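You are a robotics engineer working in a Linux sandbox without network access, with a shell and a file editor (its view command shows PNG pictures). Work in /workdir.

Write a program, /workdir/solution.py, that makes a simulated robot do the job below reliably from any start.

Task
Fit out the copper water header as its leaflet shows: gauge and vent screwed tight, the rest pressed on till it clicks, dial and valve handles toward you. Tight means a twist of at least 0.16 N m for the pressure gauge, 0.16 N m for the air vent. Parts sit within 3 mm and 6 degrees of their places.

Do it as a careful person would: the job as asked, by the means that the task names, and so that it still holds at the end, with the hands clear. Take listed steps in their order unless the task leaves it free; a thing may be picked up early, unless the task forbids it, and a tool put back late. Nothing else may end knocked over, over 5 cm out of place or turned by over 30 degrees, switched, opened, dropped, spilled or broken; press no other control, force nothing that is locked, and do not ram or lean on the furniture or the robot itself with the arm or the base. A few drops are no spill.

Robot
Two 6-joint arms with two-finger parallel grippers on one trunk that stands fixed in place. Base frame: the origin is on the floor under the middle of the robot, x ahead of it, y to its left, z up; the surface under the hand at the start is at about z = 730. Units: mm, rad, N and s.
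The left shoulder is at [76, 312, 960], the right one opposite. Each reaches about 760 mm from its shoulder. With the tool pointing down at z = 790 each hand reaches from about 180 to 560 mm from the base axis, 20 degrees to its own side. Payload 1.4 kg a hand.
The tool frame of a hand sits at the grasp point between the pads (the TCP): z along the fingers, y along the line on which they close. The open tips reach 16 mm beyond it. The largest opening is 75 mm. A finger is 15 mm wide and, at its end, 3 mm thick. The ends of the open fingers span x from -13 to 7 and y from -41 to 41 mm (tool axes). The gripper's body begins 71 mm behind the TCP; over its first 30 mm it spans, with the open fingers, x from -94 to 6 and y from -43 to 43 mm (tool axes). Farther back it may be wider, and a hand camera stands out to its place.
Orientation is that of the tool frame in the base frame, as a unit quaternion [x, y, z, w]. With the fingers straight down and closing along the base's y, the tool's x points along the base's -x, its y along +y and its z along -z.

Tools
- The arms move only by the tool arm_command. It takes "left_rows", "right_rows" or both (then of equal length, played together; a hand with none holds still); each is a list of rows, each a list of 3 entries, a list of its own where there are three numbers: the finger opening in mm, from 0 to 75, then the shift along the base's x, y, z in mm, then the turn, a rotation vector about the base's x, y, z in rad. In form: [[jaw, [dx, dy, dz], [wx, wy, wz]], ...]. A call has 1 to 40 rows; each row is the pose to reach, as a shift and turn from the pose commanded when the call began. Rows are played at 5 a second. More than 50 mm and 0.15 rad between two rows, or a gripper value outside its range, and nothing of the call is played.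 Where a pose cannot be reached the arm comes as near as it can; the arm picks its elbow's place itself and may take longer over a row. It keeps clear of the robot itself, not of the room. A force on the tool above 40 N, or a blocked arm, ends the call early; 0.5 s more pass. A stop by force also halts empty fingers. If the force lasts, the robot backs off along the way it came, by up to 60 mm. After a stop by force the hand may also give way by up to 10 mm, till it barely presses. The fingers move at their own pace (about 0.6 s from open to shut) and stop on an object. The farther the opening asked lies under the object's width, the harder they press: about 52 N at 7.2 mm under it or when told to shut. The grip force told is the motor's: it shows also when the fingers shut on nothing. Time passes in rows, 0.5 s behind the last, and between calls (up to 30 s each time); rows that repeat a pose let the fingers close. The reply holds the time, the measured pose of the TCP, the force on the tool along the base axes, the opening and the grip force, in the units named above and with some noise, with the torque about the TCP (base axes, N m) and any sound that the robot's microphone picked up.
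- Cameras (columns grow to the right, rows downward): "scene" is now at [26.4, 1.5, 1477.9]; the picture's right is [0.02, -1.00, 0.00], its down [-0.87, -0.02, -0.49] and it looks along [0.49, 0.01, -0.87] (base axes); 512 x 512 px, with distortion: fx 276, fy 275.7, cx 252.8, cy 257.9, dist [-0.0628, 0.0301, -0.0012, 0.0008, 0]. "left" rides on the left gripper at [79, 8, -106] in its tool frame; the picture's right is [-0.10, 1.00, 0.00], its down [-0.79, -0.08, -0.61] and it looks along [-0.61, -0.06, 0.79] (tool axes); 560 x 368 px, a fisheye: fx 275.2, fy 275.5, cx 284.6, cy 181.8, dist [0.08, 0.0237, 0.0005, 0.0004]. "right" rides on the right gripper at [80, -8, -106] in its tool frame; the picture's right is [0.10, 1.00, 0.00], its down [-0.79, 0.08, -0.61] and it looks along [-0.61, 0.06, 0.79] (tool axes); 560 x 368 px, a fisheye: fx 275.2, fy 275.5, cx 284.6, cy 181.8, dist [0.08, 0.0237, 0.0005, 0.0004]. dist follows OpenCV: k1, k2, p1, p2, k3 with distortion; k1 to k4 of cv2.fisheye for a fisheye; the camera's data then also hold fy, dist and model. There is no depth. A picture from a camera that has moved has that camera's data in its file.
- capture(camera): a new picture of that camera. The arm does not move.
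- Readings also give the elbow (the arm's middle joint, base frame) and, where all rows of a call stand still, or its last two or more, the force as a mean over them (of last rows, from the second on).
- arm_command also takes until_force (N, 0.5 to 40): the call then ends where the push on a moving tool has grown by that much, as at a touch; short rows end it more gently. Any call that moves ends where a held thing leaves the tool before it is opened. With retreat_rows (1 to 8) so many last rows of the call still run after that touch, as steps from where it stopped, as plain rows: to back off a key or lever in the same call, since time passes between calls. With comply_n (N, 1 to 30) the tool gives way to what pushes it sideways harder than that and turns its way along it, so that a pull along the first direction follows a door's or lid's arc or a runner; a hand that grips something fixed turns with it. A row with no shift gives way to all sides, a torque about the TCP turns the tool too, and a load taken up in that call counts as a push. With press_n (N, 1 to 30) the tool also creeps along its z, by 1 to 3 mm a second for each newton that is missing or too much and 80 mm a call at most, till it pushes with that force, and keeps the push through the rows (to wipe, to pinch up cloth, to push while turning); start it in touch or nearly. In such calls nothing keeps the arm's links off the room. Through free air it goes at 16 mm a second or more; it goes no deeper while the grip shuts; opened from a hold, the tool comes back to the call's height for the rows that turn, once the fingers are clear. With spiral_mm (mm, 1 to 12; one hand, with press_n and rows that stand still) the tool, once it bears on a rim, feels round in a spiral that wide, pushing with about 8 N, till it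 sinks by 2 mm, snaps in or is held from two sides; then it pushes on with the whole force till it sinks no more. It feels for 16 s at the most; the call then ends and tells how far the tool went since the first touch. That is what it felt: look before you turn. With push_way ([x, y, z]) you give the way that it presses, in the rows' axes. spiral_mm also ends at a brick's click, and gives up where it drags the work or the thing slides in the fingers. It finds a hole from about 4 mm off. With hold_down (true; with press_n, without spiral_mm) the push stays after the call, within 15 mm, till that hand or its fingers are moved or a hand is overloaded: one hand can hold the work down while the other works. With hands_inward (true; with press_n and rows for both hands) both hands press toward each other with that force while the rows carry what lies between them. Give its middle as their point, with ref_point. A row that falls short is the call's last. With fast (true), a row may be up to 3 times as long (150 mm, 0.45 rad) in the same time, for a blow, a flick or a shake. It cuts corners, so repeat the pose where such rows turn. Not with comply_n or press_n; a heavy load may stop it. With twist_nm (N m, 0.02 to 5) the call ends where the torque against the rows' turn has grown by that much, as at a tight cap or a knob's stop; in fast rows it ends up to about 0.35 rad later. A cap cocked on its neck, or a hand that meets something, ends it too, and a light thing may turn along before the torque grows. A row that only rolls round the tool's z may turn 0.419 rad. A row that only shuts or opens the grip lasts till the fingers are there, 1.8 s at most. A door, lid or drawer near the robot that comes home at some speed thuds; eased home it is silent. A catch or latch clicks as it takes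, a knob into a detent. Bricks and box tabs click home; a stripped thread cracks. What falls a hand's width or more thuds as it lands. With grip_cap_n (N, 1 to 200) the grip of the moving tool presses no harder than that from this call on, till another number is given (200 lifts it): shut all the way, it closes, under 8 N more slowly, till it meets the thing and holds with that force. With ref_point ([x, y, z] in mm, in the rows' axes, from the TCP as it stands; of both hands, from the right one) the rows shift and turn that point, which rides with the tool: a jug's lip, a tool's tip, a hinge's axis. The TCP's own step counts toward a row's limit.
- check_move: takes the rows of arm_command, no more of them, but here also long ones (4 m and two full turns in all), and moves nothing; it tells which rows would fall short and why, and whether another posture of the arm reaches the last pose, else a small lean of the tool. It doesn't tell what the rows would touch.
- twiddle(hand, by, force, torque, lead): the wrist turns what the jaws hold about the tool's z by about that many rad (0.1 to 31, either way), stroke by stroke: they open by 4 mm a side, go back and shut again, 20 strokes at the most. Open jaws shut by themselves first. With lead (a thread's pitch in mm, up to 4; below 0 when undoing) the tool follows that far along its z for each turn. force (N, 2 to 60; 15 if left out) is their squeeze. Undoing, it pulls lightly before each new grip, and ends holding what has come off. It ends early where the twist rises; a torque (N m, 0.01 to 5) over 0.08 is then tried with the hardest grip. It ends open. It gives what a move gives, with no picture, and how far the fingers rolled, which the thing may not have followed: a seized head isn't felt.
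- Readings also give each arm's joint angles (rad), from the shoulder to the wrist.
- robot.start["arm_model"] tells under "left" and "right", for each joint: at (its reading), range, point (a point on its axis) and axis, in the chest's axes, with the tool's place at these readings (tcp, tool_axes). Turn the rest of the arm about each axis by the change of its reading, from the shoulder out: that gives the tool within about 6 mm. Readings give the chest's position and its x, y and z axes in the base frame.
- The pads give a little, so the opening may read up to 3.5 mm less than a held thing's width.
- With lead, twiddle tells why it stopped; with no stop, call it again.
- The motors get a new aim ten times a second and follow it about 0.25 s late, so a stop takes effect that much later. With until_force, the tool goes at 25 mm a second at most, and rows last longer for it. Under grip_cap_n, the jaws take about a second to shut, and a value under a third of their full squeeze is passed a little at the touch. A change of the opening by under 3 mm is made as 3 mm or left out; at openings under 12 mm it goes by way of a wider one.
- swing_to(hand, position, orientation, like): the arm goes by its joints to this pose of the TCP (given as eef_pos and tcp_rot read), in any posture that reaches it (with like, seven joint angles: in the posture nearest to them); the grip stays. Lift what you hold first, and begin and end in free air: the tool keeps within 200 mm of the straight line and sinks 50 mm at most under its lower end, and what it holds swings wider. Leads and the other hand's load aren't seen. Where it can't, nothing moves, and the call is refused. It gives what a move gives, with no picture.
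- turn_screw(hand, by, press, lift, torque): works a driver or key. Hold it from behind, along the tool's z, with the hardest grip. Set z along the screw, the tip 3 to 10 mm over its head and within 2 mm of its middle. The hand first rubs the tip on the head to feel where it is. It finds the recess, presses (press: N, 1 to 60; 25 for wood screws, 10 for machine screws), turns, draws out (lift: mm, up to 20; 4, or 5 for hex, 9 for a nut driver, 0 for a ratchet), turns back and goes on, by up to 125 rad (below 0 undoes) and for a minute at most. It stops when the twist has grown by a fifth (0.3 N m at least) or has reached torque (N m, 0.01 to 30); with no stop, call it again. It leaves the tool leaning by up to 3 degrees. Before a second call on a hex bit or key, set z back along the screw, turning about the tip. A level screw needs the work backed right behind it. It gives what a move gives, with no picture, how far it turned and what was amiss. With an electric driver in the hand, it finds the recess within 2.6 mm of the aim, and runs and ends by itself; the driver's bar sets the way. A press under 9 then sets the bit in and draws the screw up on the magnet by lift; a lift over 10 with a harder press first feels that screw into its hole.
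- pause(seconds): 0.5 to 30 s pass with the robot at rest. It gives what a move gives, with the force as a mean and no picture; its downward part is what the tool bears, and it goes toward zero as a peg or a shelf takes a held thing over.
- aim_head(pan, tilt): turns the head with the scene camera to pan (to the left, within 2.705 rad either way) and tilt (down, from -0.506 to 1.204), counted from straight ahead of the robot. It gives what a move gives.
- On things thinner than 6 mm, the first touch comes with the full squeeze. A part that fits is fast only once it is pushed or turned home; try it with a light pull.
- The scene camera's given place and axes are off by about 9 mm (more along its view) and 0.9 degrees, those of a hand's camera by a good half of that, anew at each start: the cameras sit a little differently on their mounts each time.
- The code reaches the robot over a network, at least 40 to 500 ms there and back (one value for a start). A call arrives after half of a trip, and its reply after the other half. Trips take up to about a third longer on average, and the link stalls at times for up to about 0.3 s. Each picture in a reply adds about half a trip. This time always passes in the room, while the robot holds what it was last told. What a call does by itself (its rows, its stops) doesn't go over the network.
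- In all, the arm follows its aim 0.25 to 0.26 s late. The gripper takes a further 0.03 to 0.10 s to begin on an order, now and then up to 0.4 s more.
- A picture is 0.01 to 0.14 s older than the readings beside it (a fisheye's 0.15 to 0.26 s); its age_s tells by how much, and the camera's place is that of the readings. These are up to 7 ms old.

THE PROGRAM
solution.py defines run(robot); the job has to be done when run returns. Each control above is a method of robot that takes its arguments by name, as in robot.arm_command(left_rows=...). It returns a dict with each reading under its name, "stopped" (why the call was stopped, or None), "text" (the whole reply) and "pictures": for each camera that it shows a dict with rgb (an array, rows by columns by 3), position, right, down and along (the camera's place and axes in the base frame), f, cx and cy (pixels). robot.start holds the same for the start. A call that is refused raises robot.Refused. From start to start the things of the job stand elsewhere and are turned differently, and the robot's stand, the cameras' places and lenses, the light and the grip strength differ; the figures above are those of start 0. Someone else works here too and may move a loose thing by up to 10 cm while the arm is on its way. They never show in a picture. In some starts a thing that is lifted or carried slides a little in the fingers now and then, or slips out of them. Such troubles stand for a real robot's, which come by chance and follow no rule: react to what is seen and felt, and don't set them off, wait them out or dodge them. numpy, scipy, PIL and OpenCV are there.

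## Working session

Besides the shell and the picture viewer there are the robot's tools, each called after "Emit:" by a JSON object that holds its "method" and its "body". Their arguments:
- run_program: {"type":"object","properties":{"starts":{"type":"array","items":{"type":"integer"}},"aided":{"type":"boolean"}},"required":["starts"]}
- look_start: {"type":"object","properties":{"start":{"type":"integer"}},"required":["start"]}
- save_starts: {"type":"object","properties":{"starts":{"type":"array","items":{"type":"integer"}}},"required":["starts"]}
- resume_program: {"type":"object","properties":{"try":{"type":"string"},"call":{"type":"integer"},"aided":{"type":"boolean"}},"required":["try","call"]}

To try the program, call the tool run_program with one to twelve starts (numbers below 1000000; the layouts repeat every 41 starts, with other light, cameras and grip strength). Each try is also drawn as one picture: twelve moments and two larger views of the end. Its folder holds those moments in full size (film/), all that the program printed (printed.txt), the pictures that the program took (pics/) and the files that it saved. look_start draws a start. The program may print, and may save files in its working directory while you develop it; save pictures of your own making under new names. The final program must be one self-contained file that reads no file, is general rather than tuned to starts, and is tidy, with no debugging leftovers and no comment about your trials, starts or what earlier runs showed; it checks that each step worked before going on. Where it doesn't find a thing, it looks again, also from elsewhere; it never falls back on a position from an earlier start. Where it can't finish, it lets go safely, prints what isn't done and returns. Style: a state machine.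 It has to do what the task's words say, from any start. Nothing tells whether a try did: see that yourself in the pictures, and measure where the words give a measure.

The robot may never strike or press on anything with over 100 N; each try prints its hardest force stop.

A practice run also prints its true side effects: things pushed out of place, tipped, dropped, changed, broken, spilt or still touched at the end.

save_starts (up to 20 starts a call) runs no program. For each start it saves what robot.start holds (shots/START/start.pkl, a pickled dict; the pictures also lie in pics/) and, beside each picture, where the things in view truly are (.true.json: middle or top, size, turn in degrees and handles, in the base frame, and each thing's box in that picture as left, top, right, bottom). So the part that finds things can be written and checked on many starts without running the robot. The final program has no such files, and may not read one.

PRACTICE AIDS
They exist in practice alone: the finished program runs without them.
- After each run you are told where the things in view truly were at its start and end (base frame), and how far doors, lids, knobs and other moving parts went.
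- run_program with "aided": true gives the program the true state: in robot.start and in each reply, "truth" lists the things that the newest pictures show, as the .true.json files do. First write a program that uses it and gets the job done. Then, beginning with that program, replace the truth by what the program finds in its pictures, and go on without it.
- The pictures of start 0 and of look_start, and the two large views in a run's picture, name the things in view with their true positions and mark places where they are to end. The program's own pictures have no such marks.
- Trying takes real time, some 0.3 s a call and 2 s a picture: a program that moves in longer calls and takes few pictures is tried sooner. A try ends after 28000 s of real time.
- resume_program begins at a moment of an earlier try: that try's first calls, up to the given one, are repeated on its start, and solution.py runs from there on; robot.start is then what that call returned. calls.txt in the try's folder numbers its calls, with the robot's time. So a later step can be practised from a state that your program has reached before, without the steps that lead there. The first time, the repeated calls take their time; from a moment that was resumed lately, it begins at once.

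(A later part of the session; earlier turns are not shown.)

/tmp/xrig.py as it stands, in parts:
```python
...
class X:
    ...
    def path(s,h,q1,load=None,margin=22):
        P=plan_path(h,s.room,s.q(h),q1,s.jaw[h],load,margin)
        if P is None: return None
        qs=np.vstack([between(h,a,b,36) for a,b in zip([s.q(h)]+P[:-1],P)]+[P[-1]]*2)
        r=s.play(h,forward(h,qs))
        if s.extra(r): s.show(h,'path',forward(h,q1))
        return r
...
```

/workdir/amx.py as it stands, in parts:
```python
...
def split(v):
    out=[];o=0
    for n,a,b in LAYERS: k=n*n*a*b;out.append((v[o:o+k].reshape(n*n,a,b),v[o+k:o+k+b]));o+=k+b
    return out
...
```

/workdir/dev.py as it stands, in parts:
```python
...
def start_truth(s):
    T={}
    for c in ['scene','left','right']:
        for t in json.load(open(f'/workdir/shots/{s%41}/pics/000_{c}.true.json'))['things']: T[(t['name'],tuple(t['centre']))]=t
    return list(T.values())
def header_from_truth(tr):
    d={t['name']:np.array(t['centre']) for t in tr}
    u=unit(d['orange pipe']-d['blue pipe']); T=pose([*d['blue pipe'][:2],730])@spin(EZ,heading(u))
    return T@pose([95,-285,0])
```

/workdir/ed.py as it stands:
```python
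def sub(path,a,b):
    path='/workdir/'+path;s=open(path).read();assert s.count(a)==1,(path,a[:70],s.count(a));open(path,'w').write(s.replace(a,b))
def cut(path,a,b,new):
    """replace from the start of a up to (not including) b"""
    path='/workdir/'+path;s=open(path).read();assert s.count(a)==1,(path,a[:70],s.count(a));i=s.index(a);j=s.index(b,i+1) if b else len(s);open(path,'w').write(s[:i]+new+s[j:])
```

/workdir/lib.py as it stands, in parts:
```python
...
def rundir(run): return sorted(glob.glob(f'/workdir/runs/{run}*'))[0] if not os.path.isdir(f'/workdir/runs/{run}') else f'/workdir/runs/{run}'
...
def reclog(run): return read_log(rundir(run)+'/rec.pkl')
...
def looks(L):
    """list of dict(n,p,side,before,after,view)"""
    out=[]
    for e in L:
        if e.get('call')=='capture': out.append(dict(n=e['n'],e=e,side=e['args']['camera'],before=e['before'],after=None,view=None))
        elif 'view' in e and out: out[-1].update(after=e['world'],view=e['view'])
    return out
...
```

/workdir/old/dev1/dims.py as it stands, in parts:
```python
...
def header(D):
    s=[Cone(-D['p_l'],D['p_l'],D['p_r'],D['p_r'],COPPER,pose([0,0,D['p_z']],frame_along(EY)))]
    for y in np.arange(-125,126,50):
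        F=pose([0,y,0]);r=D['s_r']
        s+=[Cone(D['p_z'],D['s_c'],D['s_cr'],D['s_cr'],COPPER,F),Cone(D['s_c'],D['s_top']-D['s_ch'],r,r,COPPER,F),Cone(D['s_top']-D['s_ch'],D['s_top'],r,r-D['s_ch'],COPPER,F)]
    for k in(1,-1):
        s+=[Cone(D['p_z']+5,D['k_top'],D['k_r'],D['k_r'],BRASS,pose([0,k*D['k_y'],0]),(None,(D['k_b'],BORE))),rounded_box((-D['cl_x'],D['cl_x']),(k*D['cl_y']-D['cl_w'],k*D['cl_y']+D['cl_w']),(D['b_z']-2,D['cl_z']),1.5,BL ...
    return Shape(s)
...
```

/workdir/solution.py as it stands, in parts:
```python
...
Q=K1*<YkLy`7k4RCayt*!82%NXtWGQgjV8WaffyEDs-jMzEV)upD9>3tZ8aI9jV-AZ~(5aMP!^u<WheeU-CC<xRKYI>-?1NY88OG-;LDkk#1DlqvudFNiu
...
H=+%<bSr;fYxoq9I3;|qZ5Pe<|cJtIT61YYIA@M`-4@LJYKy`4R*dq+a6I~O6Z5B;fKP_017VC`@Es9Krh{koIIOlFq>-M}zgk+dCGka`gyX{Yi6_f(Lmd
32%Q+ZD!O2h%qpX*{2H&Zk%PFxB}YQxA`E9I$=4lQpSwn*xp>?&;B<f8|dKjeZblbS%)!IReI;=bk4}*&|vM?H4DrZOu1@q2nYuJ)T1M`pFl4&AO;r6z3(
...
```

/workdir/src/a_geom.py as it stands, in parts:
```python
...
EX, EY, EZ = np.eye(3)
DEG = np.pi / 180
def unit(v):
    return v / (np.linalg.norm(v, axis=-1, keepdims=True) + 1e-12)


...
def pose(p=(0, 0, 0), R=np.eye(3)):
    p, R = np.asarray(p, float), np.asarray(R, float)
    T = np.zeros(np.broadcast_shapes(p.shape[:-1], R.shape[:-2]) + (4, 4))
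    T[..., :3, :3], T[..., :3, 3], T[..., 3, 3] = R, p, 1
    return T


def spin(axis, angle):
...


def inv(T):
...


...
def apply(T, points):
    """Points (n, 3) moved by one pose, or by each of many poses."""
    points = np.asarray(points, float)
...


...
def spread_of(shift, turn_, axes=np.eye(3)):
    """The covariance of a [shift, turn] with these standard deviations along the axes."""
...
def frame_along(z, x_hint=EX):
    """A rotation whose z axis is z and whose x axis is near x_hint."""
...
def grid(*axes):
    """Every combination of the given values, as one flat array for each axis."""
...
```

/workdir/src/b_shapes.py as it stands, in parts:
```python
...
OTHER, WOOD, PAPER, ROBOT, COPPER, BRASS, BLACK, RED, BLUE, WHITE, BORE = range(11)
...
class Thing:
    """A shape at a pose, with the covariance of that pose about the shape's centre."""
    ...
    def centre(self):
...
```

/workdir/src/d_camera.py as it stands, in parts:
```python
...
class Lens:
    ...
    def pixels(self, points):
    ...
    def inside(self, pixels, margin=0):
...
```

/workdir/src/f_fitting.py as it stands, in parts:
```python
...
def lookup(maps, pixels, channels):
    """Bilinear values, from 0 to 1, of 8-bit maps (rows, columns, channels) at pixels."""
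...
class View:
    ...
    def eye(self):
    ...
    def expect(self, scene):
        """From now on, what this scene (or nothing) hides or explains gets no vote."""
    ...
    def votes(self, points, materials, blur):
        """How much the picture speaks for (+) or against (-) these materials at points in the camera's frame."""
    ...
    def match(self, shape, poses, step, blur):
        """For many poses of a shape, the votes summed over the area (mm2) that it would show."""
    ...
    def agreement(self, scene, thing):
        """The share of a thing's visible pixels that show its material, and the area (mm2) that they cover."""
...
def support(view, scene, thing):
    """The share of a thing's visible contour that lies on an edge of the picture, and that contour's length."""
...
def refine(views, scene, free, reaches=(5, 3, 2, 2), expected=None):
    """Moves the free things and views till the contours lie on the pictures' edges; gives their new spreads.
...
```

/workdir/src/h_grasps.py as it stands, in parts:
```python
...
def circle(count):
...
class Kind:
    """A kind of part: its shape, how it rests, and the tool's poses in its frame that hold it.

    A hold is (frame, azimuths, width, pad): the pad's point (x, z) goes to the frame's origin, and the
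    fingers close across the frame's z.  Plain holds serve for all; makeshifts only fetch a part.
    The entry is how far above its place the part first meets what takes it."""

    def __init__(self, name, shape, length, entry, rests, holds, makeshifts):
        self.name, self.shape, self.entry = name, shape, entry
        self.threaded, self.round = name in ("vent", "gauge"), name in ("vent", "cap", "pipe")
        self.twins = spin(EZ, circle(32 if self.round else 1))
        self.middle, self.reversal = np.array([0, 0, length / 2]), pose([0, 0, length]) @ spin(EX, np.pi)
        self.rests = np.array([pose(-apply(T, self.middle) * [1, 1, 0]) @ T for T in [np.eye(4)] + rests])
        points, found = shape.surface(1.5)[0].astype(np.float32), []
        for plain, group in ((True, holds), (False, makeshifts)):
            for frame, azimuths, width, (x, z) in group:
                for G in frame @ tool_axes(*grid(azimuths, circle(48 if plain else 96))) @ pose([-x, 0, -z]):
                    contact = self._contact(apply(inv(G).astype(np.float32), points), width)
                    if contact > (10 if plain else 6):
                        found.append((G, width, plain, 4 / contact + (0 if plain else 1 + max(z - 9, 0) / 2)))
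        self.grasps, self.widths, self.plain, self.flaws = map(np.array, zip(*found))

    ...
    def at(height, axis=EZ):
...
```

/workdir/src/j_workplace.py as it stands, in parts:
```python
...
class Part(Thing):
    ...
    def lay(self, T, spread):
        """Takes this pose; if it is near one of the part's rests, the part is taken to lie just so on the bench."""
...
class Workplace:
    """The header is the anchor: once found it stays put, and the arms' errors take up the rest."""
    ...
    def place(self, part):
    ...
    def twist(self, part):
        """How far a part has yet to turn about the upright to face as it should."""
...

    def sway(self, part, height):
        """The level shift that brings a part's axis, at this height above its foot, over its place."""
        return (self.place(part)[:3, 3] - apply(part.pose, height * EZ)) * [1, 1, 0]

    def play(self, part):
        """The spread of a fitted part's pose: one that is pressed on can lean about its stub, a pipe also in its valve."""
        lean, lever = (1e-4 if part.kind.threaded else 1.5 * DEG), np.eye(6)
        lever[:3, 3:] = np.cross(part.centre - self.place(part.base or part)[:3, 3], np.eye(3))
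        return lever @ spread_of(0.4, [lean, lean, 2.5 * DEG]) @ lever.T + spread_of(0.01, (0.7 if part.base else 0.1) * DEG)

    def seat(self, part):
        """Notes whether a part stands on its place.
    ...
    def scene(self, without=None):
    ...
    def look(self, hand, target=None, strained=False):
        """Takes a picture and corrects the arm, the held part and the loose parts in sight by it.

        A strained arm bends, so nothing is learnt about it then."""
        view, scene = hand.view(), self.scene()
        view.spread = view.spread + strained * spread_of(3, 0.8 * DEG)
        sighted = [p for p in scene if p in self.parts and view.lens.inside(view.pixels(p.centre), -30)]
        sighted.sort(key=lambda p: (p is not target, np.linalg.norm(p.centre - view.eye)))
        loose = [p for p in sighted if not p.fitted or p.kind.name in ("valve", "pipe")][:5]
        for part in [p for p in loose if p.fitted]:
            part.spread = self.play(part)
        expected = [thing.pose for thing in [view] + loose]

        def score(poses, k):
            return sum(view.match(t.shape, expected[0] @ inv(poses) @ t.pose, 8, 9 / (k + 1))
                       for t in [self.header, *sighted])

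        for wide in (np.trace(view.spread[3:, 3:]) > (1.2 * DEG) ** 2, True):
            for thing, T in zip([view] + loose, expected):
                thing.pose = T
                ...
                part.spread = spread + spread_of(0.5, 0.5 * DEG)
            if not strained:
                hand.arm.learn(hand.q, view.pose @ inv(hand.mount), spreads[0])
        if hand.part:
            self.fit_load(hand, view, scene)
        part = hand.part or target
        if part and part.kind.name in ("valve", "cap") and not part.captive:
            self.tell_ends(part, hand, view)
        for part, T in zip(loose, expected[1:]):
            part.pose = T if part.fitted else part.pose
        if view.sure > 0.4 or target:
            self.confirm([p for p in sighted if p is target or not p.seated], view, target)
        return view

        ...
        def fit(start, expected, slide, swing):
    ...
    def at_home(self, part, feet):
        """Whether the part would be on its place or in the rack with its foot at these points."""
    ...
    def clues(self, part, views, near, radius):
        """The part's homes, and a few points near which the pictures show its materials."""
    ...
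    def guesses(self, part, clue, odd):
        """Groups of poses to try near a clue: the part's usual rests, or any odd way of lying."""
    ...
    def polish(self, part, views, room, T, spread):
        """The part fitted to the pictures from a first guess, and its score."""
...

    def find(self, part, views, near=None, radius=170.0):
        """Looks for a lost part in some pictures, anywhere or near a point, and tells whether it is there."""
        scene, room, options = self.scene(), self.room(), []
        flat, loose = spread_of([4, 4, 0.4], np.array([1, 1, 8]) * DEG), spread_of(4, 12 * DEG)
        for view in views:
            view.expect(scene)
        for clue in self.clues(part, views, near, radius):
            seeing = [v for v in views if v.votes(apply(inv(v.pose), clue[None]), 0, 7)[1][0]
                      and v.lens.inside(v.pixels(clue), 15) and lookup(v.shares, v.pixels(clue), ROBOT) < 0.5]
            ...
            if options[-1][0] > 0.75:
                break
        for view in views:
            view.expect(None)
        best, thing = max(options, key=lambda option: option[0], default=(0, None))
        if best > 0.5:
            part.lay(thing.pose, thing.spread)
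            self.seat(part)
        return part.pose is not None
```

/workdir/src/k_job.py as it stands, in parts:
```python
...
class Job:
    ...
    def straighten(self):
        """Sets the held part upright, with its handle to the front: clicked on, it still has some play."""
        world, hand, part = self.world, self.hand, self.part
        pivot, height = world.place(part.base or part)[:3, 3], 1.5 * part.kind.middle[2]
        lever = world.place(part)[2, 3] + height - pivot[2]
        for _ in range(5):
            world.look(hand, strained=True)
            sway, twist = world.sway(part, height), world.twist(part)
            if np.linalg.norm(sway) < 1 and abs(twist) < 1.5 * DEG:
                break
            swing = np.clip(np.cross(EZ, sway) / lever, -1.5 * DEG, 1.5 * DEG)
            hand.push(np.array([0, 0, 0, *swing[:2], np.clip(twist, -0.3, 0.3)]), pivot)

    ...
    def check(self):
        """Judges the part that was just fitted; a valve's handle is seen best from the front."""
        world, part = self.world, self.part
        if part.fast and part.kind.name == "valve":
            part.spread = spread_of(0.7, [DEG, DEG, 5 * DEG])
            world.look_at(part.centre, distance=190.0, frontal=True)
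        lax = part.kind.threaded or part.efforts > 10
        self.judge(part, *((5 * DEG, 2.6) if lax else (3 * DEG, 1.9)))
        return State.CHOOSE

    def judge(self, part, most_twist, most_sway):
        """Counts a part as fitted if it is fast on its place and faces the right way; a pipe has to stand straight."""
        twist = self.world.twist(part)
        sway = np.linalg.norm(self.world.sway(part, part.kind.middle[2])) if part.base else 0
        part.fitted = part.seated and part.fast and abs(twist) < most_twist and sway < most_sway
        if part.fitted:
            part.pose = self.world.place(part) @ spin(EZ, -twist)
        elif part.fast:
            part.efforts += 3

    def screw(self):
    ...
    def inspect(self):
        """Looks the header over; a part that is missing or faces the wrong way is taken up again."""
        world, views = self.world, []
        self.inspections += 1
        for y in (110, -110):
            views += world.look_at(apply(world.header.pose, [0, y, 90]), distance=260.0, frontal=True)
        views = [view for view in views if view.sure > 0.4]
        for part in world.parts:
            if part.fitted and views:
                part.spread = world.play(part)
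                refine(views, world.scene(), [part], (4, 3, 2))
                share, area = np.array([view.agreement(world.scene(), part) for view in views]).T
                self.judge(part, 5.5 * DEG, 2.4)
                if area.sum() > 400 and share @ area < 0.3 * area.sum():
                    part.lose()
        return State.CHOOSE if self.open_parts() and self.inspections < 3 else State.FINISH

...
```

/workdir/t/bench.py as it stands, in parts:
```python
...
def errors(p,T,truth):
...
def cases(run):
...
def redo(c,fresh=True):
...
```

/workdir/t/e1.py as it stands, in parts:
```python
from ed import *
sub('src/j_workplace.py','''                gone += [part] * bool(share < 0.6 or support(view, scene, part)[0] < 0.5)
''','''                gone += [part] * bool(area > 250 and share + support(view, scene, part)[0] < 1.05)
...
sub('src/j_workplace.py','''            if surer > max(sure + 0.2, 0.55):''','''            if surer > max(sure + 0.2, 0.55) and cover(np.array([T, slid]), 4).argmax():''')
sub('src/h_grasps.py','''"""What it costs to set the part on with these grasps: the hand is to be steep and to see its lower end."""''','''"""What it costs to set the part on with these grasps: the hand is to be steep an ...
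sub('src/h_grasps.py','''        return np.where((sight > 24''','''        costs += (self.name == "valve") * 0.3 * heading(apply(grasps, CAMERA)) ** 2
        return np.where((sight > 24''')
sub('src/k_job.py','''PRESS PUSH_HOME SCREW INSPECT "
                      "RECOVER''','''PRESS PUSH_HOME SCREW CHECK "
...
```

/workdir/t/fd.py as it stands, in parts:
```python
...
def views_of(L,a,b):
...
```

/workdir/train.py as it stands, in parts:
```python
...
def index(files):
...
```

```bash
cd /workdir; cat > t/hg.py <<'E'
import sys;sys.path.insert(0,'/workdir/t')
from bench import *
Workplace.find=lambda *a,**k:False
class Stack(Shape):
    def __init__(s,a,b):
        import copy
        sol=[copy.copy(c) for c in b.solids]
        for c in sol: c.frame=pose([0,0,42])@c.frame;c.back=inv(c.frame);c.centre=c.centre+[0,0,42]
        super().__init__(a.solids+sol)
res={}
for run in sys.argv[1:]:
  for c in cases(run):
    if c['cur'] is None or c['cur']<8 or c['caller']!='straighten': continue
    W,hand,part,v=redo(c,False);tr=c['cap']['reply']['truth'];D=c['H']@inv(W.header.pose);b=part.base;V0=v.pose;out={}
    if not b.fitted or errors(part,D@part.pose,tr) is None: continue
    out['now']=errors(part,D@part.pose,tr)[:2];tm=D@part.pose
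    true=apply(tm,[0,0,45])[:2]-out['now'];at=lambda T,h:apply(D@T,[0,0,h])[:2]-true
    pl=W.place(b)[:3,3];ax=lambda u:apply(D,pl+87*u/u[2])[:2]-true
    out['tilt']=ax(part.pose[:3,2]);out['mix']=(out['tilt']+out['now'])/2
    v.riders=v.riders[:1];sc=W.scene(b)
    for nm,ts in(('stack',.3),('stack1',1)):
        v.pose=V0;t=Thing(Stack(b.shape,part.shape),b.pose);lever=np.eye(6);lever[:3,3:]=np.cross(t.centre-pl,np.eye(3));t.spread=lever@spread_of(ts,[1.5*DEG,1.5*DEG,2.5*DEG])@lever.T
        refine([v],sc+[t],[v,t],(4,3,2,2));out[nm]=at(t.pose,87)
    v.pose=V0;t=Thing(b.shape,b.pose,W.play(b));refine([v],sc+[t,part],[v,t],(4,3,2,2));out['valve']=ax(t.pose[:3,2]);out['valvetop']=ax(apply(t.pose,[0,0,60])-pl)
    ray=unit(part.centre-v.eye);u=unit(ray[:2]);B=np.array([u,[-u[1],u[0]]])
    for k in out: res.setdefault(k,[]).append(B@out[k])
    if 'V' in os.environ: print(run[9:],c['n'],part.name[:3],'el%.0f'%(-np.arcsin(ray[2])/DEG),*[k+str((B@e).round(1)) for k,e in out.items()])
for k,e in res.items(): e=np.array(e);print(k,len(e),e.mean(0),e.std(0),np.abs(e).max(0))
E
V=1 ./py t/hg.py 045_start161 045_start138 045_start149 045_start155  045_start129 045_start143 045_start154 045_start148 | awk 'NR%2==0 || !/el/'
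```

```text
161 859 whi el16 now[-1.7 -0.2] tilt[ 8.7 -0. ] mix[ 3.5 -0.1] stack[ 1.7 -0.4] stack1[ 2.  -0.5] valve[ 1.6 -0.7] valvetop[ 1.6 -0.5]
161 907 blu el23 now[ 0.5 -0.5] tilt[ 0.9 -0.2] mix[ 0.7 -0.4] stack[ 0.5 -0.3] stack1[ 1.  -0.3] valve[ 0.5 -0.1] valvetop[ 0.6 -0.4]
161 950 red el25 now[-0.1  0.3] tilt[3.5 0.4] mix[1.7 0.4] stack[1.1 0.4] stack1[1.  0.5] valve[1.  0.5] valvetop[1.1 0.4]
138 1249 ora el18 now[-1.6 -0.7] tilt[-0.6 -0.9] mix[-1.1 -0.8] stack[-0.4 -1.3] stack1[-0.7 -1.3] valve[-0.1 -0.7] valvetop[-0.  -1.1]
138 1301 whi el23 now[1.5 0.4] tilt[-3.  -0.2] mix[-0.8  0.1] stack[ 0. -0.] stack1[-0.2 -0. ] valve[0.1 0.3] valvetop[0.1 0.2]
138 1350 blu el24 now[3.3 0.1] tilt[0.4 0.2] mix[1.8 0.2] stack[ 1.2 -0.2] stack1[ 1.2 -0.2] valve[1.  0.1] valvetop[ 1.3 -0.1]
149 806 ora el18 now[-3.3 -0.3] tilt[-0.4 -0.2] mix[-1.8 -0.2] stack[ 0.2 -0.3] stack1[ 0.  -0.2] valve[ 0.4 -0.2] valvetop[ 0.4 -0.4]
149 810 ora el20 now[-2.9 -1. ] tilt[ 0.4 -1. ] mix[-1.2 -1. ] stack[ 0.3 -1. ] stack1[ 0.2 -1. ] valve[ 0.3 -0.9] valvetop[ 0.4 -1. ]
149 848 whi el18 now[ 0.1 -0.2] tilt[ 0.9 -0.6] mix[ 0.5 -0.4] stack[-1.4 -0.8] stack1[-1.1 -0.9] valve[-1.2 -0.4] valvetop[-1.4 -0.5]
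149 931 red el25 now[-0.5 -0.2] tilt[-0.2 -0.5] mix[-0.4 -0.3] stack[0.2 0.1] stack1[0.1 0.1] valve[ 0.1 -0.2] valvetop[0.2 0. ]
155 1486 whi el26 now[-2.2 -0. ] tilt[-0.4 -0.7] mix[-1.3 -0.4] stack[ 0.1 -0.1] stack1[-0.1 -0.1] valve[0.1 0.2] valvetop[ 0.1 -0. ]
155 1572 red el32 now[2.2 0.3] tilt[1.7 0.3] mix[2.  0.3] stack[1.4 0.3] stack1[1.4 0.3] valve[1.5 0.3] valvetop[1.5 0.5]
129 729 ora el18 now[-3.6 -0.1] tilt[-1.4 -0. ] mix[-2.5 -0.1] stack[-0.4  0.2] stack1[-0.9  0.1] valve[-0.8 -0.2] valvetop[-0.8 -0.1]
129 780 whi el13 now[-0.4  0.1] tilt[-0.2  0.5] mix[-0.3  0.3] stack[-0.2 -0.1] stack1[-0.3 -0.1] valve[-0.  -0.2] valvetop[-0.1 -0.1]
129 822 blu el24 now[-1.4  0.5] tilt[2.  0.5] mix[0.3 0.5] stack[0.7 0.1] stack1[0.5 0.2] valve[0.6 0.4] valvetop[0.8 0.3]
129 858 red el26 now[-2.3  0.4] tilt[1.5 0.5] mix[-0.4  0.5] stack[-0.4  0.7] stack1[-0.6  0.7] valve[-0.2  0.5] valvetop[-0.2  0.5]
143 1760 ora el26 now[-2.7  0.2] tilt[ 0.4 -0.3] mix[-1.1 -0. ] stack[ 0.3 -0.2] stack1[ 0.2 -0.2] valve[0.2 0.1] valvetop[ 0.5 -0. ]
143 1916 whi el32 now[-2.3  0.3] tilt[-2.6  0.5] mix[-2.5  0.4] stack[-0.3  1. ] stack1[-0.5  0.8] valve[-0.3  0.8] valvetop[-0.3  1. ]
143 1920 whi el29 now[-1.5  0.7] tilt[-2.6 -0.3] mix[-2.1  0.2] stack[1.1 1.2] stack1[1.6 1.3] valve[1.2 0.9] valvetop[1.2 1.2]
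143 1992 red el32 now[0.6 0.1] tilt[1.6 0.2] mix[1.1 0.1] stack[1.2 0.7] stack1[1.2 0.7] valve[1.4 0.3] valvetop[1.5 0.4]
143 2011 ora el32 now[-2.7 -0.5] tilt[ 0.1 -0.3] mix[-1.3 -0.4] stack[ 0.1 -0.6] stack1[ 0.  -0.5] valve[ 0.1 -0.7] valvetop[ 0.1 -0.5]
154 641 ora el23 now[-3.5  0.7] tilt[-1.4  0.3] mix[-2.5  0.5] stack[-0.4  0.2] stack1[-0.5  0.2] valve[-0.2  0.7] valvetop[-0.1  0.4]
154 976 whi el39 now[ 0.8 -0.4] tilt[-3.4  0.3] mix[-1.3 -0.1] stack[0.7 0.9] stack1[0.4 0.9] valve[0.4 0.2] valvetop[0.6 0.1]
154 1012 blu el31 now[0.3 0. ] tilt[1.4 0.1] mix[0.8 0.1] stack[0.  0.4] stack1[-0.1  0.4] valve[ 0.  -0.2] valvetop[0.2 0.1]
154 1051 red el37 now[-1.3  0.6] tilt[-0.3  0.3] mix[-0.8  0.5] stack[-0.5  0.5] stack1[-0.6  0.5] valve[-0.5  0.7] valvetop[-0.5  0.8]
148 790 ora el30 now[0.5 0.3] tilt[1.2 0.2] mix[0.9 0.3] stack[ 0.2 -0.1] stack1[ 0.5 -0.1] valve[0.3 0.1] valvetop[0.3 0.1]
148 902 blu el38 now[ 0.3 -0.1] tilt[ 0.4 -0.1] mix[ 0.3 -0.1] stack[ 0.9 -0. ] stack1[ 0.9 -0. ] valve[0.6 0.1] valvetop[ 0.7 -0.1]
148 1060 red el36 now[-0.6  0.5] tilt[ 9.4 -0.1] mix[4.4 0.2] stack[0.5 0.7] stack1[0.4 0.6] valve[0.6 0.6] valvetop[0.6 0.7]
now 57 [-0.86 -0.01] [1.69 0.42] [3.62 1.21]
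tilt 57 [ 0.63 -0.07] [2.87 0.42] [9.38 0.98]
mix 57 [-0.11 -0.04] [1.7  0.38] [4.41 1.01]
stack 57 [ 0.2  -0.02] [0.7  0.56] [1.73 1.29]
stack1 57 [ 0.13 -0.01] [0.74 0.54] [1.96 1.31]
valve 57 [0.2  0.01] [0.65 0.48] [1.61 1.  ]
valvetop 57 [ 0.27 -0.01] [0.69 0.51] [1.6  1.22]
```

```bash
cd /workdir; cat > /tmp/e.py <<'E'
from ed import *
f='src/j_workplace.py'
sub(f,'''        for part in [p for p in loose if p.fitted]:
            part.spread = self.play(part)
''','''        for part in [p for p in loose if p.fitted]:
            part.pose, part.spread = self.place(part), self.play(part)
''')
sub(f,'''        for part, T in zip(loose, expected[1:]):
            part.pose = T if part.fitted else part.pose
''','')
sub(f,'''        lever[:3, 3:] = np.cross(part.centre - self.place(part.base or part)[:3, 3], np.eye(3))
''','''        lever[:3, 3:] = np.cross((part.centre[2] - self.place(part.base or part)[2, 3]) * EZ, np.eye(3))
''')
sub(f,'''    def sway(self, part, height):
        """The level shift that brings a part's axis, at this height above its foot, over its place."""
        return (self.place(part)[:3, 3] - apply(part.pose, height * EZ)) * [1, 1, 0]
''','''    def sway(self, part, close=False):
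        """The level shift that brings a part's middle over its place.

        One close picture tells little of how far off a pipe is, but it leans as its valve does."""
        if close and part.base:
            return -part.base.pose[:3, 2] * [1, 1, 0] * self.lever(part)
        return (self.place(part)[:3, 3] - apply(part.pose, part.kind.middle)) * [1, 1, 0]

    def lever(self, part):
        """How far a fitted part's middle is above the point about which it can lean."""
        return part.kind.middle[2] + part.place[2, 3] - (part.base or part).place[2, 3]
''')
sub(f,'''        lever[:3, 3:] = np.cross((part.centre[2] - self.place(part.base or part)[2, 3]) * EZ, np.eye(3))
''','''        lever[:3, 3:] = np.cross(self.lever(part) * EZ, np.eye(3))
''')
f='src/k_job.py'
sub(f,'''        pivot, height = world.place(part.base or part)[:3, 3], 1.5 * part.kind.middle[2]
        lever = world.place(part)[2, 3] + height - pivot[2]
''','''        pivot = world.place(part.base or part)[:3, 3]
''')
sub(f,'''            sway, twist = world.sway(part, height), world.twist(part)
            if np.linalg.norm(sway) < 1 and abs(twist) < 1.5 * DEG:
                break
            swing = np.clip(np.cross(EZ, sway) / lever, -1.5 * DEG, 1.5 * DEG)
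''','''            sway, twist = world.sway(part, True), world.twist(part)
            if np.linalg.norm(sway) < 1 and abs(twist) < 1.5 * DEG:
                break
            swing = np.clip(np.cross(EZ, sway) / world.lever(part), -1.5 * DEG, 1.5 * DEG)
''')
sub(f,'''        self.judge(part, *((5 * DEG, 2.6) if lax else (3 * DEG, 1.9)))
''','''        self.judge(part, *((5 * DEG, 2.6) if lax else (3 * DEG, 2.0)), close=True)
''')
sub(f,'''    def judge(self, part, most_twist, most_sway):
''','''    def judge(self, part, most_twist, most_sway, close=False):
''')
sub(f,'''        sway = np.linalg.norm(self.world.sway(part, part.kind.middle[2])) if part.base else 0
''','''        sway = np.linalg.norm(self.world.sway(part, close)) if part.base else 0
''')
sub(f,'''        if part.fitted:
            part.pose = self.world.place(part) @ spin(EZ, -twist)
        elif part.fast:
            part.efforts += 3
''','''        part.efforts += 3 * (part.fast and not part.fitted)
''')
sub(f,'''                part.spread = world.play(part)
''','''                part.pose, part.spread = world.place(part), world.play(part)
''')
sub(f,'self.judge(part, 5.5 * DEG, 2.4)','self.judge(part, 5.2 * DEG, 2.3)')
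E
PYTHONPATH=. ./py /tmp/e.py; tail -1 lab2e.txt; grep -n "fitted" src/*.py | grep -v '"""'
```

```text
047_start228 17 of 17 bad 0 15s
src/j_workplace.py:20:        self.seated = self.fast = self.fitted = False
src/j_workplace.py:45:        self.pose, self.seated, self.fitted, self.collar = None, False, False, 0.0
src/j_workplace.py:201:        loose = [p for p in sighted if not p.fitted or p.kind.name in ("valve", "pipe")][:5]
src/j_workplace.py:202:        for part in [p for p in loose if p.fitted]:
src/k_job.py:89:                if not p.fitted and hopeful(p) and (p.base is None or hopeful(p.base) or p.base.seated and p.base.fast)]
src/k_job.py:421:        part.fitted = part.seated and part.fast and abs(twist) < most_twist and sway < most_sway
src/k_job.py:422:        part.efforts += 3 * (part.fast and not part.fitted)
src/k_job.py:490:            if part.fitted and views:
src/k_job.py:541:        left = [part.name for part in world.parts if not part.fitted]
src/k_job.py:542:        print("Not done: %s." % ", ".join(left) if left else "The header is fitted out.")
```

```bash
cd /workdir; cat > /tmp/e.py <<'E'
from ed import *
sub('src/k_job.py','''        part.efforts += 3 * (part.fast and not part.fitted)
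''','''        if part.fitted:
            part.pose = self.world.place(part) @ spin(EZ, -twist)
        elif part.fast:
            part.efforts += 3
''')
E
PYTHONPATH=. ./py /tmp/e.py; grep -c skip lab2e.txt; (HOLD=start143 nohup ./py train2.py 35 0.0025 1 m1.pkl m2.pkl > tr_m2.txt 2>&1 &); grep -n "class Room" -A50 src/g_kinematics.py; grep -n "def plan_path" -A45 src/g_kinematics.py
```

```text
1
178:class Room:
179-    """What an arm has to keep clear of: the bench, the robot itself and some things."""
180-
181-    REACH = 30.0
182-
183-    def __init__(self, things, bench=None):
184-        self.solids, self.bench = [], bench
185-        for thing in things:
186-            for solid in thing.shape.solids:
187-                points = solid.corners if isinstance(solid, Block) else solid.outline(EX * 1e4, 6)[0]
188-                points = apply(thing.pose, points)
189-                self.solids.append((solid, inv(thing.pose).astype(np.float32), points.min(0), points.max(0)))
190-
191-    def gaps(self, centres, radii):
192-        """The free space between balls and the things, up to REACH."""
193-        points = centres.reshape(-1, 3).astype(np.float32)
194-        r = np.broadcast_to(radii, centres.shape[:-1]).ravel().astype(np.float32)
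195-        gap = np.full(len(r), self.REACH, np.float32)
196-        x, y, z = np.ascontiguousarray(points.T)
197-        bottom, wide = z - r - self.REACH, r + self.REACH
198-        for solid, back, low, high in self.solids:
199-            near = np.flatnonzero(bottom < high[2])
200-            for c, lo, hi in ((y, low[1], high[1]), (x, low[0], high[0])):
201-                near = near[np.abs(c[near] - np.float32((lo + hi) / 2)) < np.float32((hi - lo) / 2) + wide[near]]
202-            if len(near):
203-                gap[near] = np.minimum(gap[near], solid.distance(apply(back, points[near])) - r[near])
204-        return gap.reshape(centres.shape[:-1])
205-
206-    def clearance(self, arm, q, opening, load=np.empty((0, 4))):
207-        """The least gap between the room and the arm in postures q; load: balls that the hand carries.
208-
209-        Bulky parts are known less well and count as nearer; the fingertips may come close to the bench."""
210-        frames = arm.frames(q)
211-        balls = [(frames[-1], np.vstack([hand_balls(round(opening)), load]))]
212-        balls += [(frames[i], b) for i, b in LINK_BALLS.items()]
213-        centres = np.concatenate([apply(T, b[:, :3]) for T, b in balls], -2)
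214-        radii = np.concatenate([b[:, 3] for _, b in balls])
215-        above = centres[..., 2] - BENCH_Z - radii
216-        above = above + 4 * ((radii < 2.5) & (above > 1.5))
217-        gap = (np.minimum(self.gaps(centres, radii), above) - np.where(radii > 10, 3, 0)).min(-1)
218-        if len(load) and self.bench is not None:
219-            gap = np.minimum(gap, self.inset(frames[-1][..., :3, 3]) + 15)
220-        body = body_gap(arm.side, q, opening)
221-        return np.minimum(gap, body + np.clip(3 * body, 0, 10))
222-
223-    def inset(self, points):
224-        """How far inside the bench's edges the points lie."""
225-        p = apply(inv(self.bench), points)[..., :2]
226-        return np.minimum(p - BENCH_LOW, BENCH_HIGH - p).min(-1)
227-
228-
237:def plan_path(arm, room, q0, q1, opening, load=np.empty((0, 4)), margin=18.0):
238-    """Postures to pass from q0 to q1, or None.  Near its ends the path may be as tight as they are."""
239-    ends = np.array([q0, q1])
240-    tight, places = room.clearance(arm, ends, opening, load), arm.tool(ends)
241-
242-    def free(a, b):
243-        qs = between(arm.side, a, b, 18)
244-        T = arm.tool(qs)[:, None]
245-        away = np.linalg.norm(T[..., :3, 3] - places[:, :3, 3], axis=-1)
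246-        away = away + 60 * np.linalg.norm(rotvec_of(inv(places) @ T), axis=-1)
247-        need = np.minimum((tight - 2 + 0.15 * away).min(1), margin)
248-        return (room.clearance(arm, qs, opening, load) >= need).all()
249-
250-    if free(q0, q1):
251-        return [q1]
252-    rng = np.random.default_rng(1)
253-    lifted = [arm.solve(raised(places, up) @ pose([0, 0, -back]))
254-              for up, back in ((50, 0), (0, 60), (60, 50), (120, 0), (100, 100), (0, 140), (180, 60))]
255-    near = np.vstack([q[ok > 0.02] for q, ok in lifted])
256-    share = rng.random((500, 1))
257-    wide = q0 * share + q1 * (1 - share) + rng.normal(size=(500, 6)) * [0.25, 0.35, 0.35, 0.35, 0.25, 0.3]
258-    wide[:, 1] -= 0.25
259-    back, ok = arm.solve(arm.tool(wide))
260-    vias = np.vstack([near, wide[(ok > 0.04) & (np.abs(back - wide).max(1) < 0.01)]])
261-    vias = vias[room.clearance(arm, vias, opening, load) > margin]
262-    weight = np.array([2.0, 2.0, 1.6, 1.0, 0.8, 0.6])
263-
264-    def length(a, b):
265-        return np.linalg.norm((a - b) * weight, axis=-1)
266-
267-    starts, goals = [], []
268-    for via in vias[np.argsort(length(vias, q0) + length(vias, q1))][:90]:
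269-        leaves, arrives = free(q0, via), free(via, q1)
270-        if leaves and arrives:
271-            return [via, q1]
272-        pairs = [(via, b) for b in goals[:4]] if leaves else [(a, via) for a in starts[:4]] if arrives else []
273-        for a, b in pairs:
274-            if free(a, b):
275-                return [a, b, q1]
276-        starts += [via] * bool(leaves)
277-        goals += [via] * bool(arrives)
278-    return None
```

```bash
cd /workdir; cat > /tmp/e.py <<'E'
from ed import *
f='src/h_grasps.py'
sub(f,'''        self.rests = np.array([pose(-apply(T, self.middle) * [1, 1, 0]) @ T for T in [np.eye(4)] + rests])
''','''        self.rests = np.array([pose(-apply(T, self.middle) * [1, 1, 0]) @ T for T in [np.eye(4)] + rests])
        bulk = pose([0, 0, 51], frame_along(EX, EZ)) if name == "gauge" else pose(self.middle)
        spins, flips = grid(circle(1 if self.round else 18), circle(2))
        self.lookalikes = bulk @ spin(EZ, spins) @ spin(EX, flips) @ inv(bulk)
''')
sub(f,'''    The entry is how far above its place the part first meets what takes it."""
''','''    The entry is how far above its place the part first meets what takes it.  Lookalikes leave its bulk where it is."""
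''')
f='src/j_workplace.py'
cut(f,'''    def find(self, part, views, near=None, radius=170.0):''','''        return part.pose is not None
''','''    def examine(self, part, views, room, clue):
        """How well the pictures bear out the part near a clue, from 0 to 1, and the part at its best pose there."""
        scene = self.scene(part)
        flat, loose = spread_of([4, 4, 0.4], np.array([1, 1, 8]) * DEG), spread_of(4, 12 * DEG)
        views = [v for v in views if v.votes(apply(inv(v.pose), clue[None]), 0, 7)[1][0]
                 and v.lens.inside(v.pixels(clue), 15) and lookup(v.shares, v.pixels(clue), ROBOT) < 0.5]
        views = sorted(views, key=lambda v: np.linalg.norm(v.eye - clue))[:3]

        def fits(groups, count, spread, blur=4):
            """The best pose of each of the best groups, polished."""
            scores = [sum(v.match(part.shape, poses, 2 * blur, blur) for v in views) for poses in groups]
            ranked = sorted(zip(scores, groups), key=lambda pair: -pair[0].max())[:count]
            return [self.polish(part, views, room, poses[s.argmax()], spread) for s, poses in ranked if s.max() > 0]

        def best(options):
            return max(options, key=lambda fit: fit[0])

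        def quality(thing):
            edges = np.array([support(v, scene + [thing], thing) for v in views])
            faces = np.array([v.agreement(scene + [thing], thing) for v in views])
            return min(edges.prod(1).sum() / (edges[:, 1].sum() + 10), faces.prod(1).sum() / (faces[:, 1].sum() + 50))

        resting = fits(list(self.guesses(part, clue, False)), 4, flat) if views else []
        if not resting:
            return 0.0, None
        value, thing = best(resting)
        options = [(1.04 * value, thing), self.polish(part, views, room, thing.pose, loose)]
        if quality(thing) < 0.85:
            options += fits(list(self.guesses(part, clue, True)), 4, loose)
            for _ in range(2):
                options += fits(np.array_split(best(options)[1].pose @ part.kind.lookalikes, 6 - 4 * part.kind.round), 2, loose, 2)
        thing = best(options)[1]
        return quality(thing) + 0.15 * self.at_home(part, thing.pose[:3, 3]), thing

    def find(self, part, views, near=None, radius=170.0):
        """Looks for a lost part in some pictures, anywhere or near a point, and tells whether it is there.

        Where it only may be is noted for a closer look; the longer it is sought, the less is asked of a find."""
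        room, best, found = self.room(), 0.0, None
        for view in views:
            view.expect(self.scene())
        for clue in self.clues(part, views, near, radius):
            quality, thing = self.examine(part, views, room, clue)
            if quality > best:
                best, found = quality, thing
            if best > 0.75:
                break
        for view in views:
            view.expect(None)
        if best > 0.6 - 0.08 * part.searches:
            part.lay(found.pose, found.spread)
            self.seat(part)
        elif best > 0.3:
            part.last = found.centre
        return part.pose is not None
''')
E
grep -n "def cut" -A4 ed.py; PYTHONPATH=. ./py /tmp/e.py; tail -12 src/j_workplace.py; cat > t/sv.py <<'E'
"""sv.py RUN... : the survey's finds redone"""
import sys;sys.path.insert(0,'/workdir/t')
from fd import *
for run in sys.argv[1:]:
    L=reclog(run);st=int(rundir(run).split('start')[1]);H=header_from_truth(start_truth(st));ns=[k['n'] for k in looks(L) if k['view'] is not None and k['side']!='scene']
    W,vs,truth=views_of(L,ns[0],ns[9] if run<'046' or run>'048' else ns[-1]);D=H@inv(W.header.pose);t0=time.time();out=[];ex=W.examine;log=[]
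    truth=[t for t in start_truth(st) if t['name'] not in [u['name'] for u in truth] or 'cap' in t['name']]+truth
    W.examine=lambda *a:(log.append(r:=ex(*a)),r)[1]
    for p in W.parts: p.pose=p.last=None;p.fitted=p.seated=False
    for p in sorted(W.parts,key=lambda p:["valve","gauge","vent","cap","pipe"].index(p.kind.name)):
        log.clear();ok=W.find(p,vs);Q=sorted([(q,errors(p,D@t.pose,truth)) for q,t in log if t],key=lambda a:-a[0]);e=Q[0][1] if Q else np.full(5,99);bad=(np.abs(e)>[3,3,3,6,6]).any()
        false=max([q for q,e in Q if np.linalg.norm(e[:3])>30]+[0]);nm=''.join(w[0] for w in p.name.split())
        out.append('%s%s %d'%('' if ok else 'LOST:',nm,100*Q[0][0] if Q else 0)+('/%d'%(100*false) if false>.3 else '')+(str(e.round().astype(int).tolist()).replace(' ','') if bad else ''))
    print(run[9:],'%.0fs'%(time.time()-t0),' '.join(out),flush=True)
E
./py t/sv.py $(cd runs; ls -d 045_*)
```

```text
3:def cut(path,a,b,new):
4-    """replace from the start of a up to (not including) b"""
5-    path='/workdir/'+path;s=open(path).read();assert s.count(a)==1,(path,a[:70],s.count(a));i=s.index(a);j=s.index(b,i+1) if b else len(s);open(path,'w').write(s[:i]+new+s[j:])
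                best, found = quality, thing
            if best > 0.75:
                break
        for view in views:
            view.expect(None)
        if best > 0.6 - 0.08 * part.searches:
            part.lay(found.pose, found.spread)
            self.seat(part)
        elif best > 0.3:
            part.last = found.centre
        return part.pose is not None
        return part.pose is not None
125 41s ov 84 wv 66 bv 80 rv 80 pg 84 av 83 osc 75 isc 90 op 91 wp 95 bp 87[0,5,0,0,0] rp 90
126 42s ov 84 LOST:wv 56 bv 82 rv 79 pg 78 av 84/42 osc 90 isc 89 op 93 wp 84 bp 82[1,4,0,0,0] rp 98
129 38s ov 86 wv 81 bv 83 rv 80 pg 77 av 93 osc 92 isc 90 op 94 wp 99 bp 100 rp 97
137 41s LOST:ov 11[34,-62,50,-61,-40] wv 80 bv 79 rv 88 LOST:pg 45[13,-18,3,26,-156] av 95 osc 89 LOST:isc 39[1,2,-2,90,0] op 75 LOST:wp 45[2,13,21,20,0] bp 101 rp 93
138 42s ov 82 wv 72/33 bv 82 rv 73 pg 75 av 88 osc 90 isc 87 op 90 wp 96 bp 80[1,3,0,1,0] rp 99
143 30s ov 86 wv 87 bv 87 rv 88 LOST:pg 58 av 81 osc 92 isc 92 op 89 wp 103 bp 84 rp 101
146 33s ov 85 wv 64[8,-5,-1,0,150] bv 70 rv 86 pg 91 av 88 osc 90 isc 90 op 95 wp 97 bp 101 rp 98
148 35s ov 86 wv 83 bv 78 rv 87 pg 88 av 77/33 osc 89 isc 91 op 85 wp 95 bp 85 rp 86
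149 49s ov 86 wv 71 bv 82 rv 88 LOST:pg 46[0,0,-1,-20,-12] av 77/52 osc 92 isc 90 op 84 wp 93 bp 86[1,6,0,0,0] rp 95
154 22s ov 86 wv 82 bv 85 rv 78 pg 66 av 92 osc 91 isc 91 op 82 wp 90 bp 86[0,6,-6,7,0] rp 76[3,8,-1,65,0]
155 33s ov 82 wv 83 bv 81 rv 84 pg 89 av 93/45 osc 92 isc 88 op 94 wp 95 bp 102 rp 97
161 30s ov 82 wv 82 LOST:bv 51 rv 91 pg 73 av 90/39 osc 91 isc 77 op 87 wp 85 bp 93[0,3,0,1,0] rp 89
```

```bash
cd /workdir; sed -i '$ d' src/j_workplace.py; tail -4 src/j_workplace.py; tail -2 tr_m2.txt; pgrep -af train2 | cut -c1-40; ./py t/gv.py "045_start137:orange valve:0:25" "045_start161:blue valve:0:25" "045_start146:white valve:0:25" 045_start149:gauge:0:25 "045_start126:white valve:0:25"
```

```text
            self.seat(part)
        elif best > 0.3:
            part.last = found.centre
        return part.pose is not None
5713 0.26 0.2530 0.1565 [213 305 157 99 136 158 97 73 34 131 48 0 0 114]
7004 0.31 0.2352 0.1244 [35 280 85 109 171 152 87 68 44 100 51 0 0 61]
045_start137:orange valve:0:25 [437.0, 338.0, 741.0] 90 7.0
   12 [402. 179.] 360.0
   21 [380. 326.] 581.0
   19 [451. 229.] 594.0
045_start161:blue valve:0:25 [528.0, 226.0, 741.0] 90 125.0
   10 [414. 152.] 352.0
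   17 [491. 178.] 541.0
   19 [463. 253.] 587.0
045_start146:white valve:0:25 [404.0, -209.0, 762.0] 0 -105.0
   23 [364.  43.] 277.0
   17 [145. 103.] 282.0
   19 [ 91. 110.] 345.0
045_start149:gauge:0:25 [543.0, -297.0, 753.0] 111 8.0
   23 [326.  31.] 257.0
   17 [111.  54.] 322.0
   21 [315. 214.] 348.0
045_start126:white valve:0:25 [580.0, -339.0, 741.0] 90 16.0
   23 [277. 100.] 306.0
   25 [104.  36.] 325.0
   17 [84. 85.] 388.0
```

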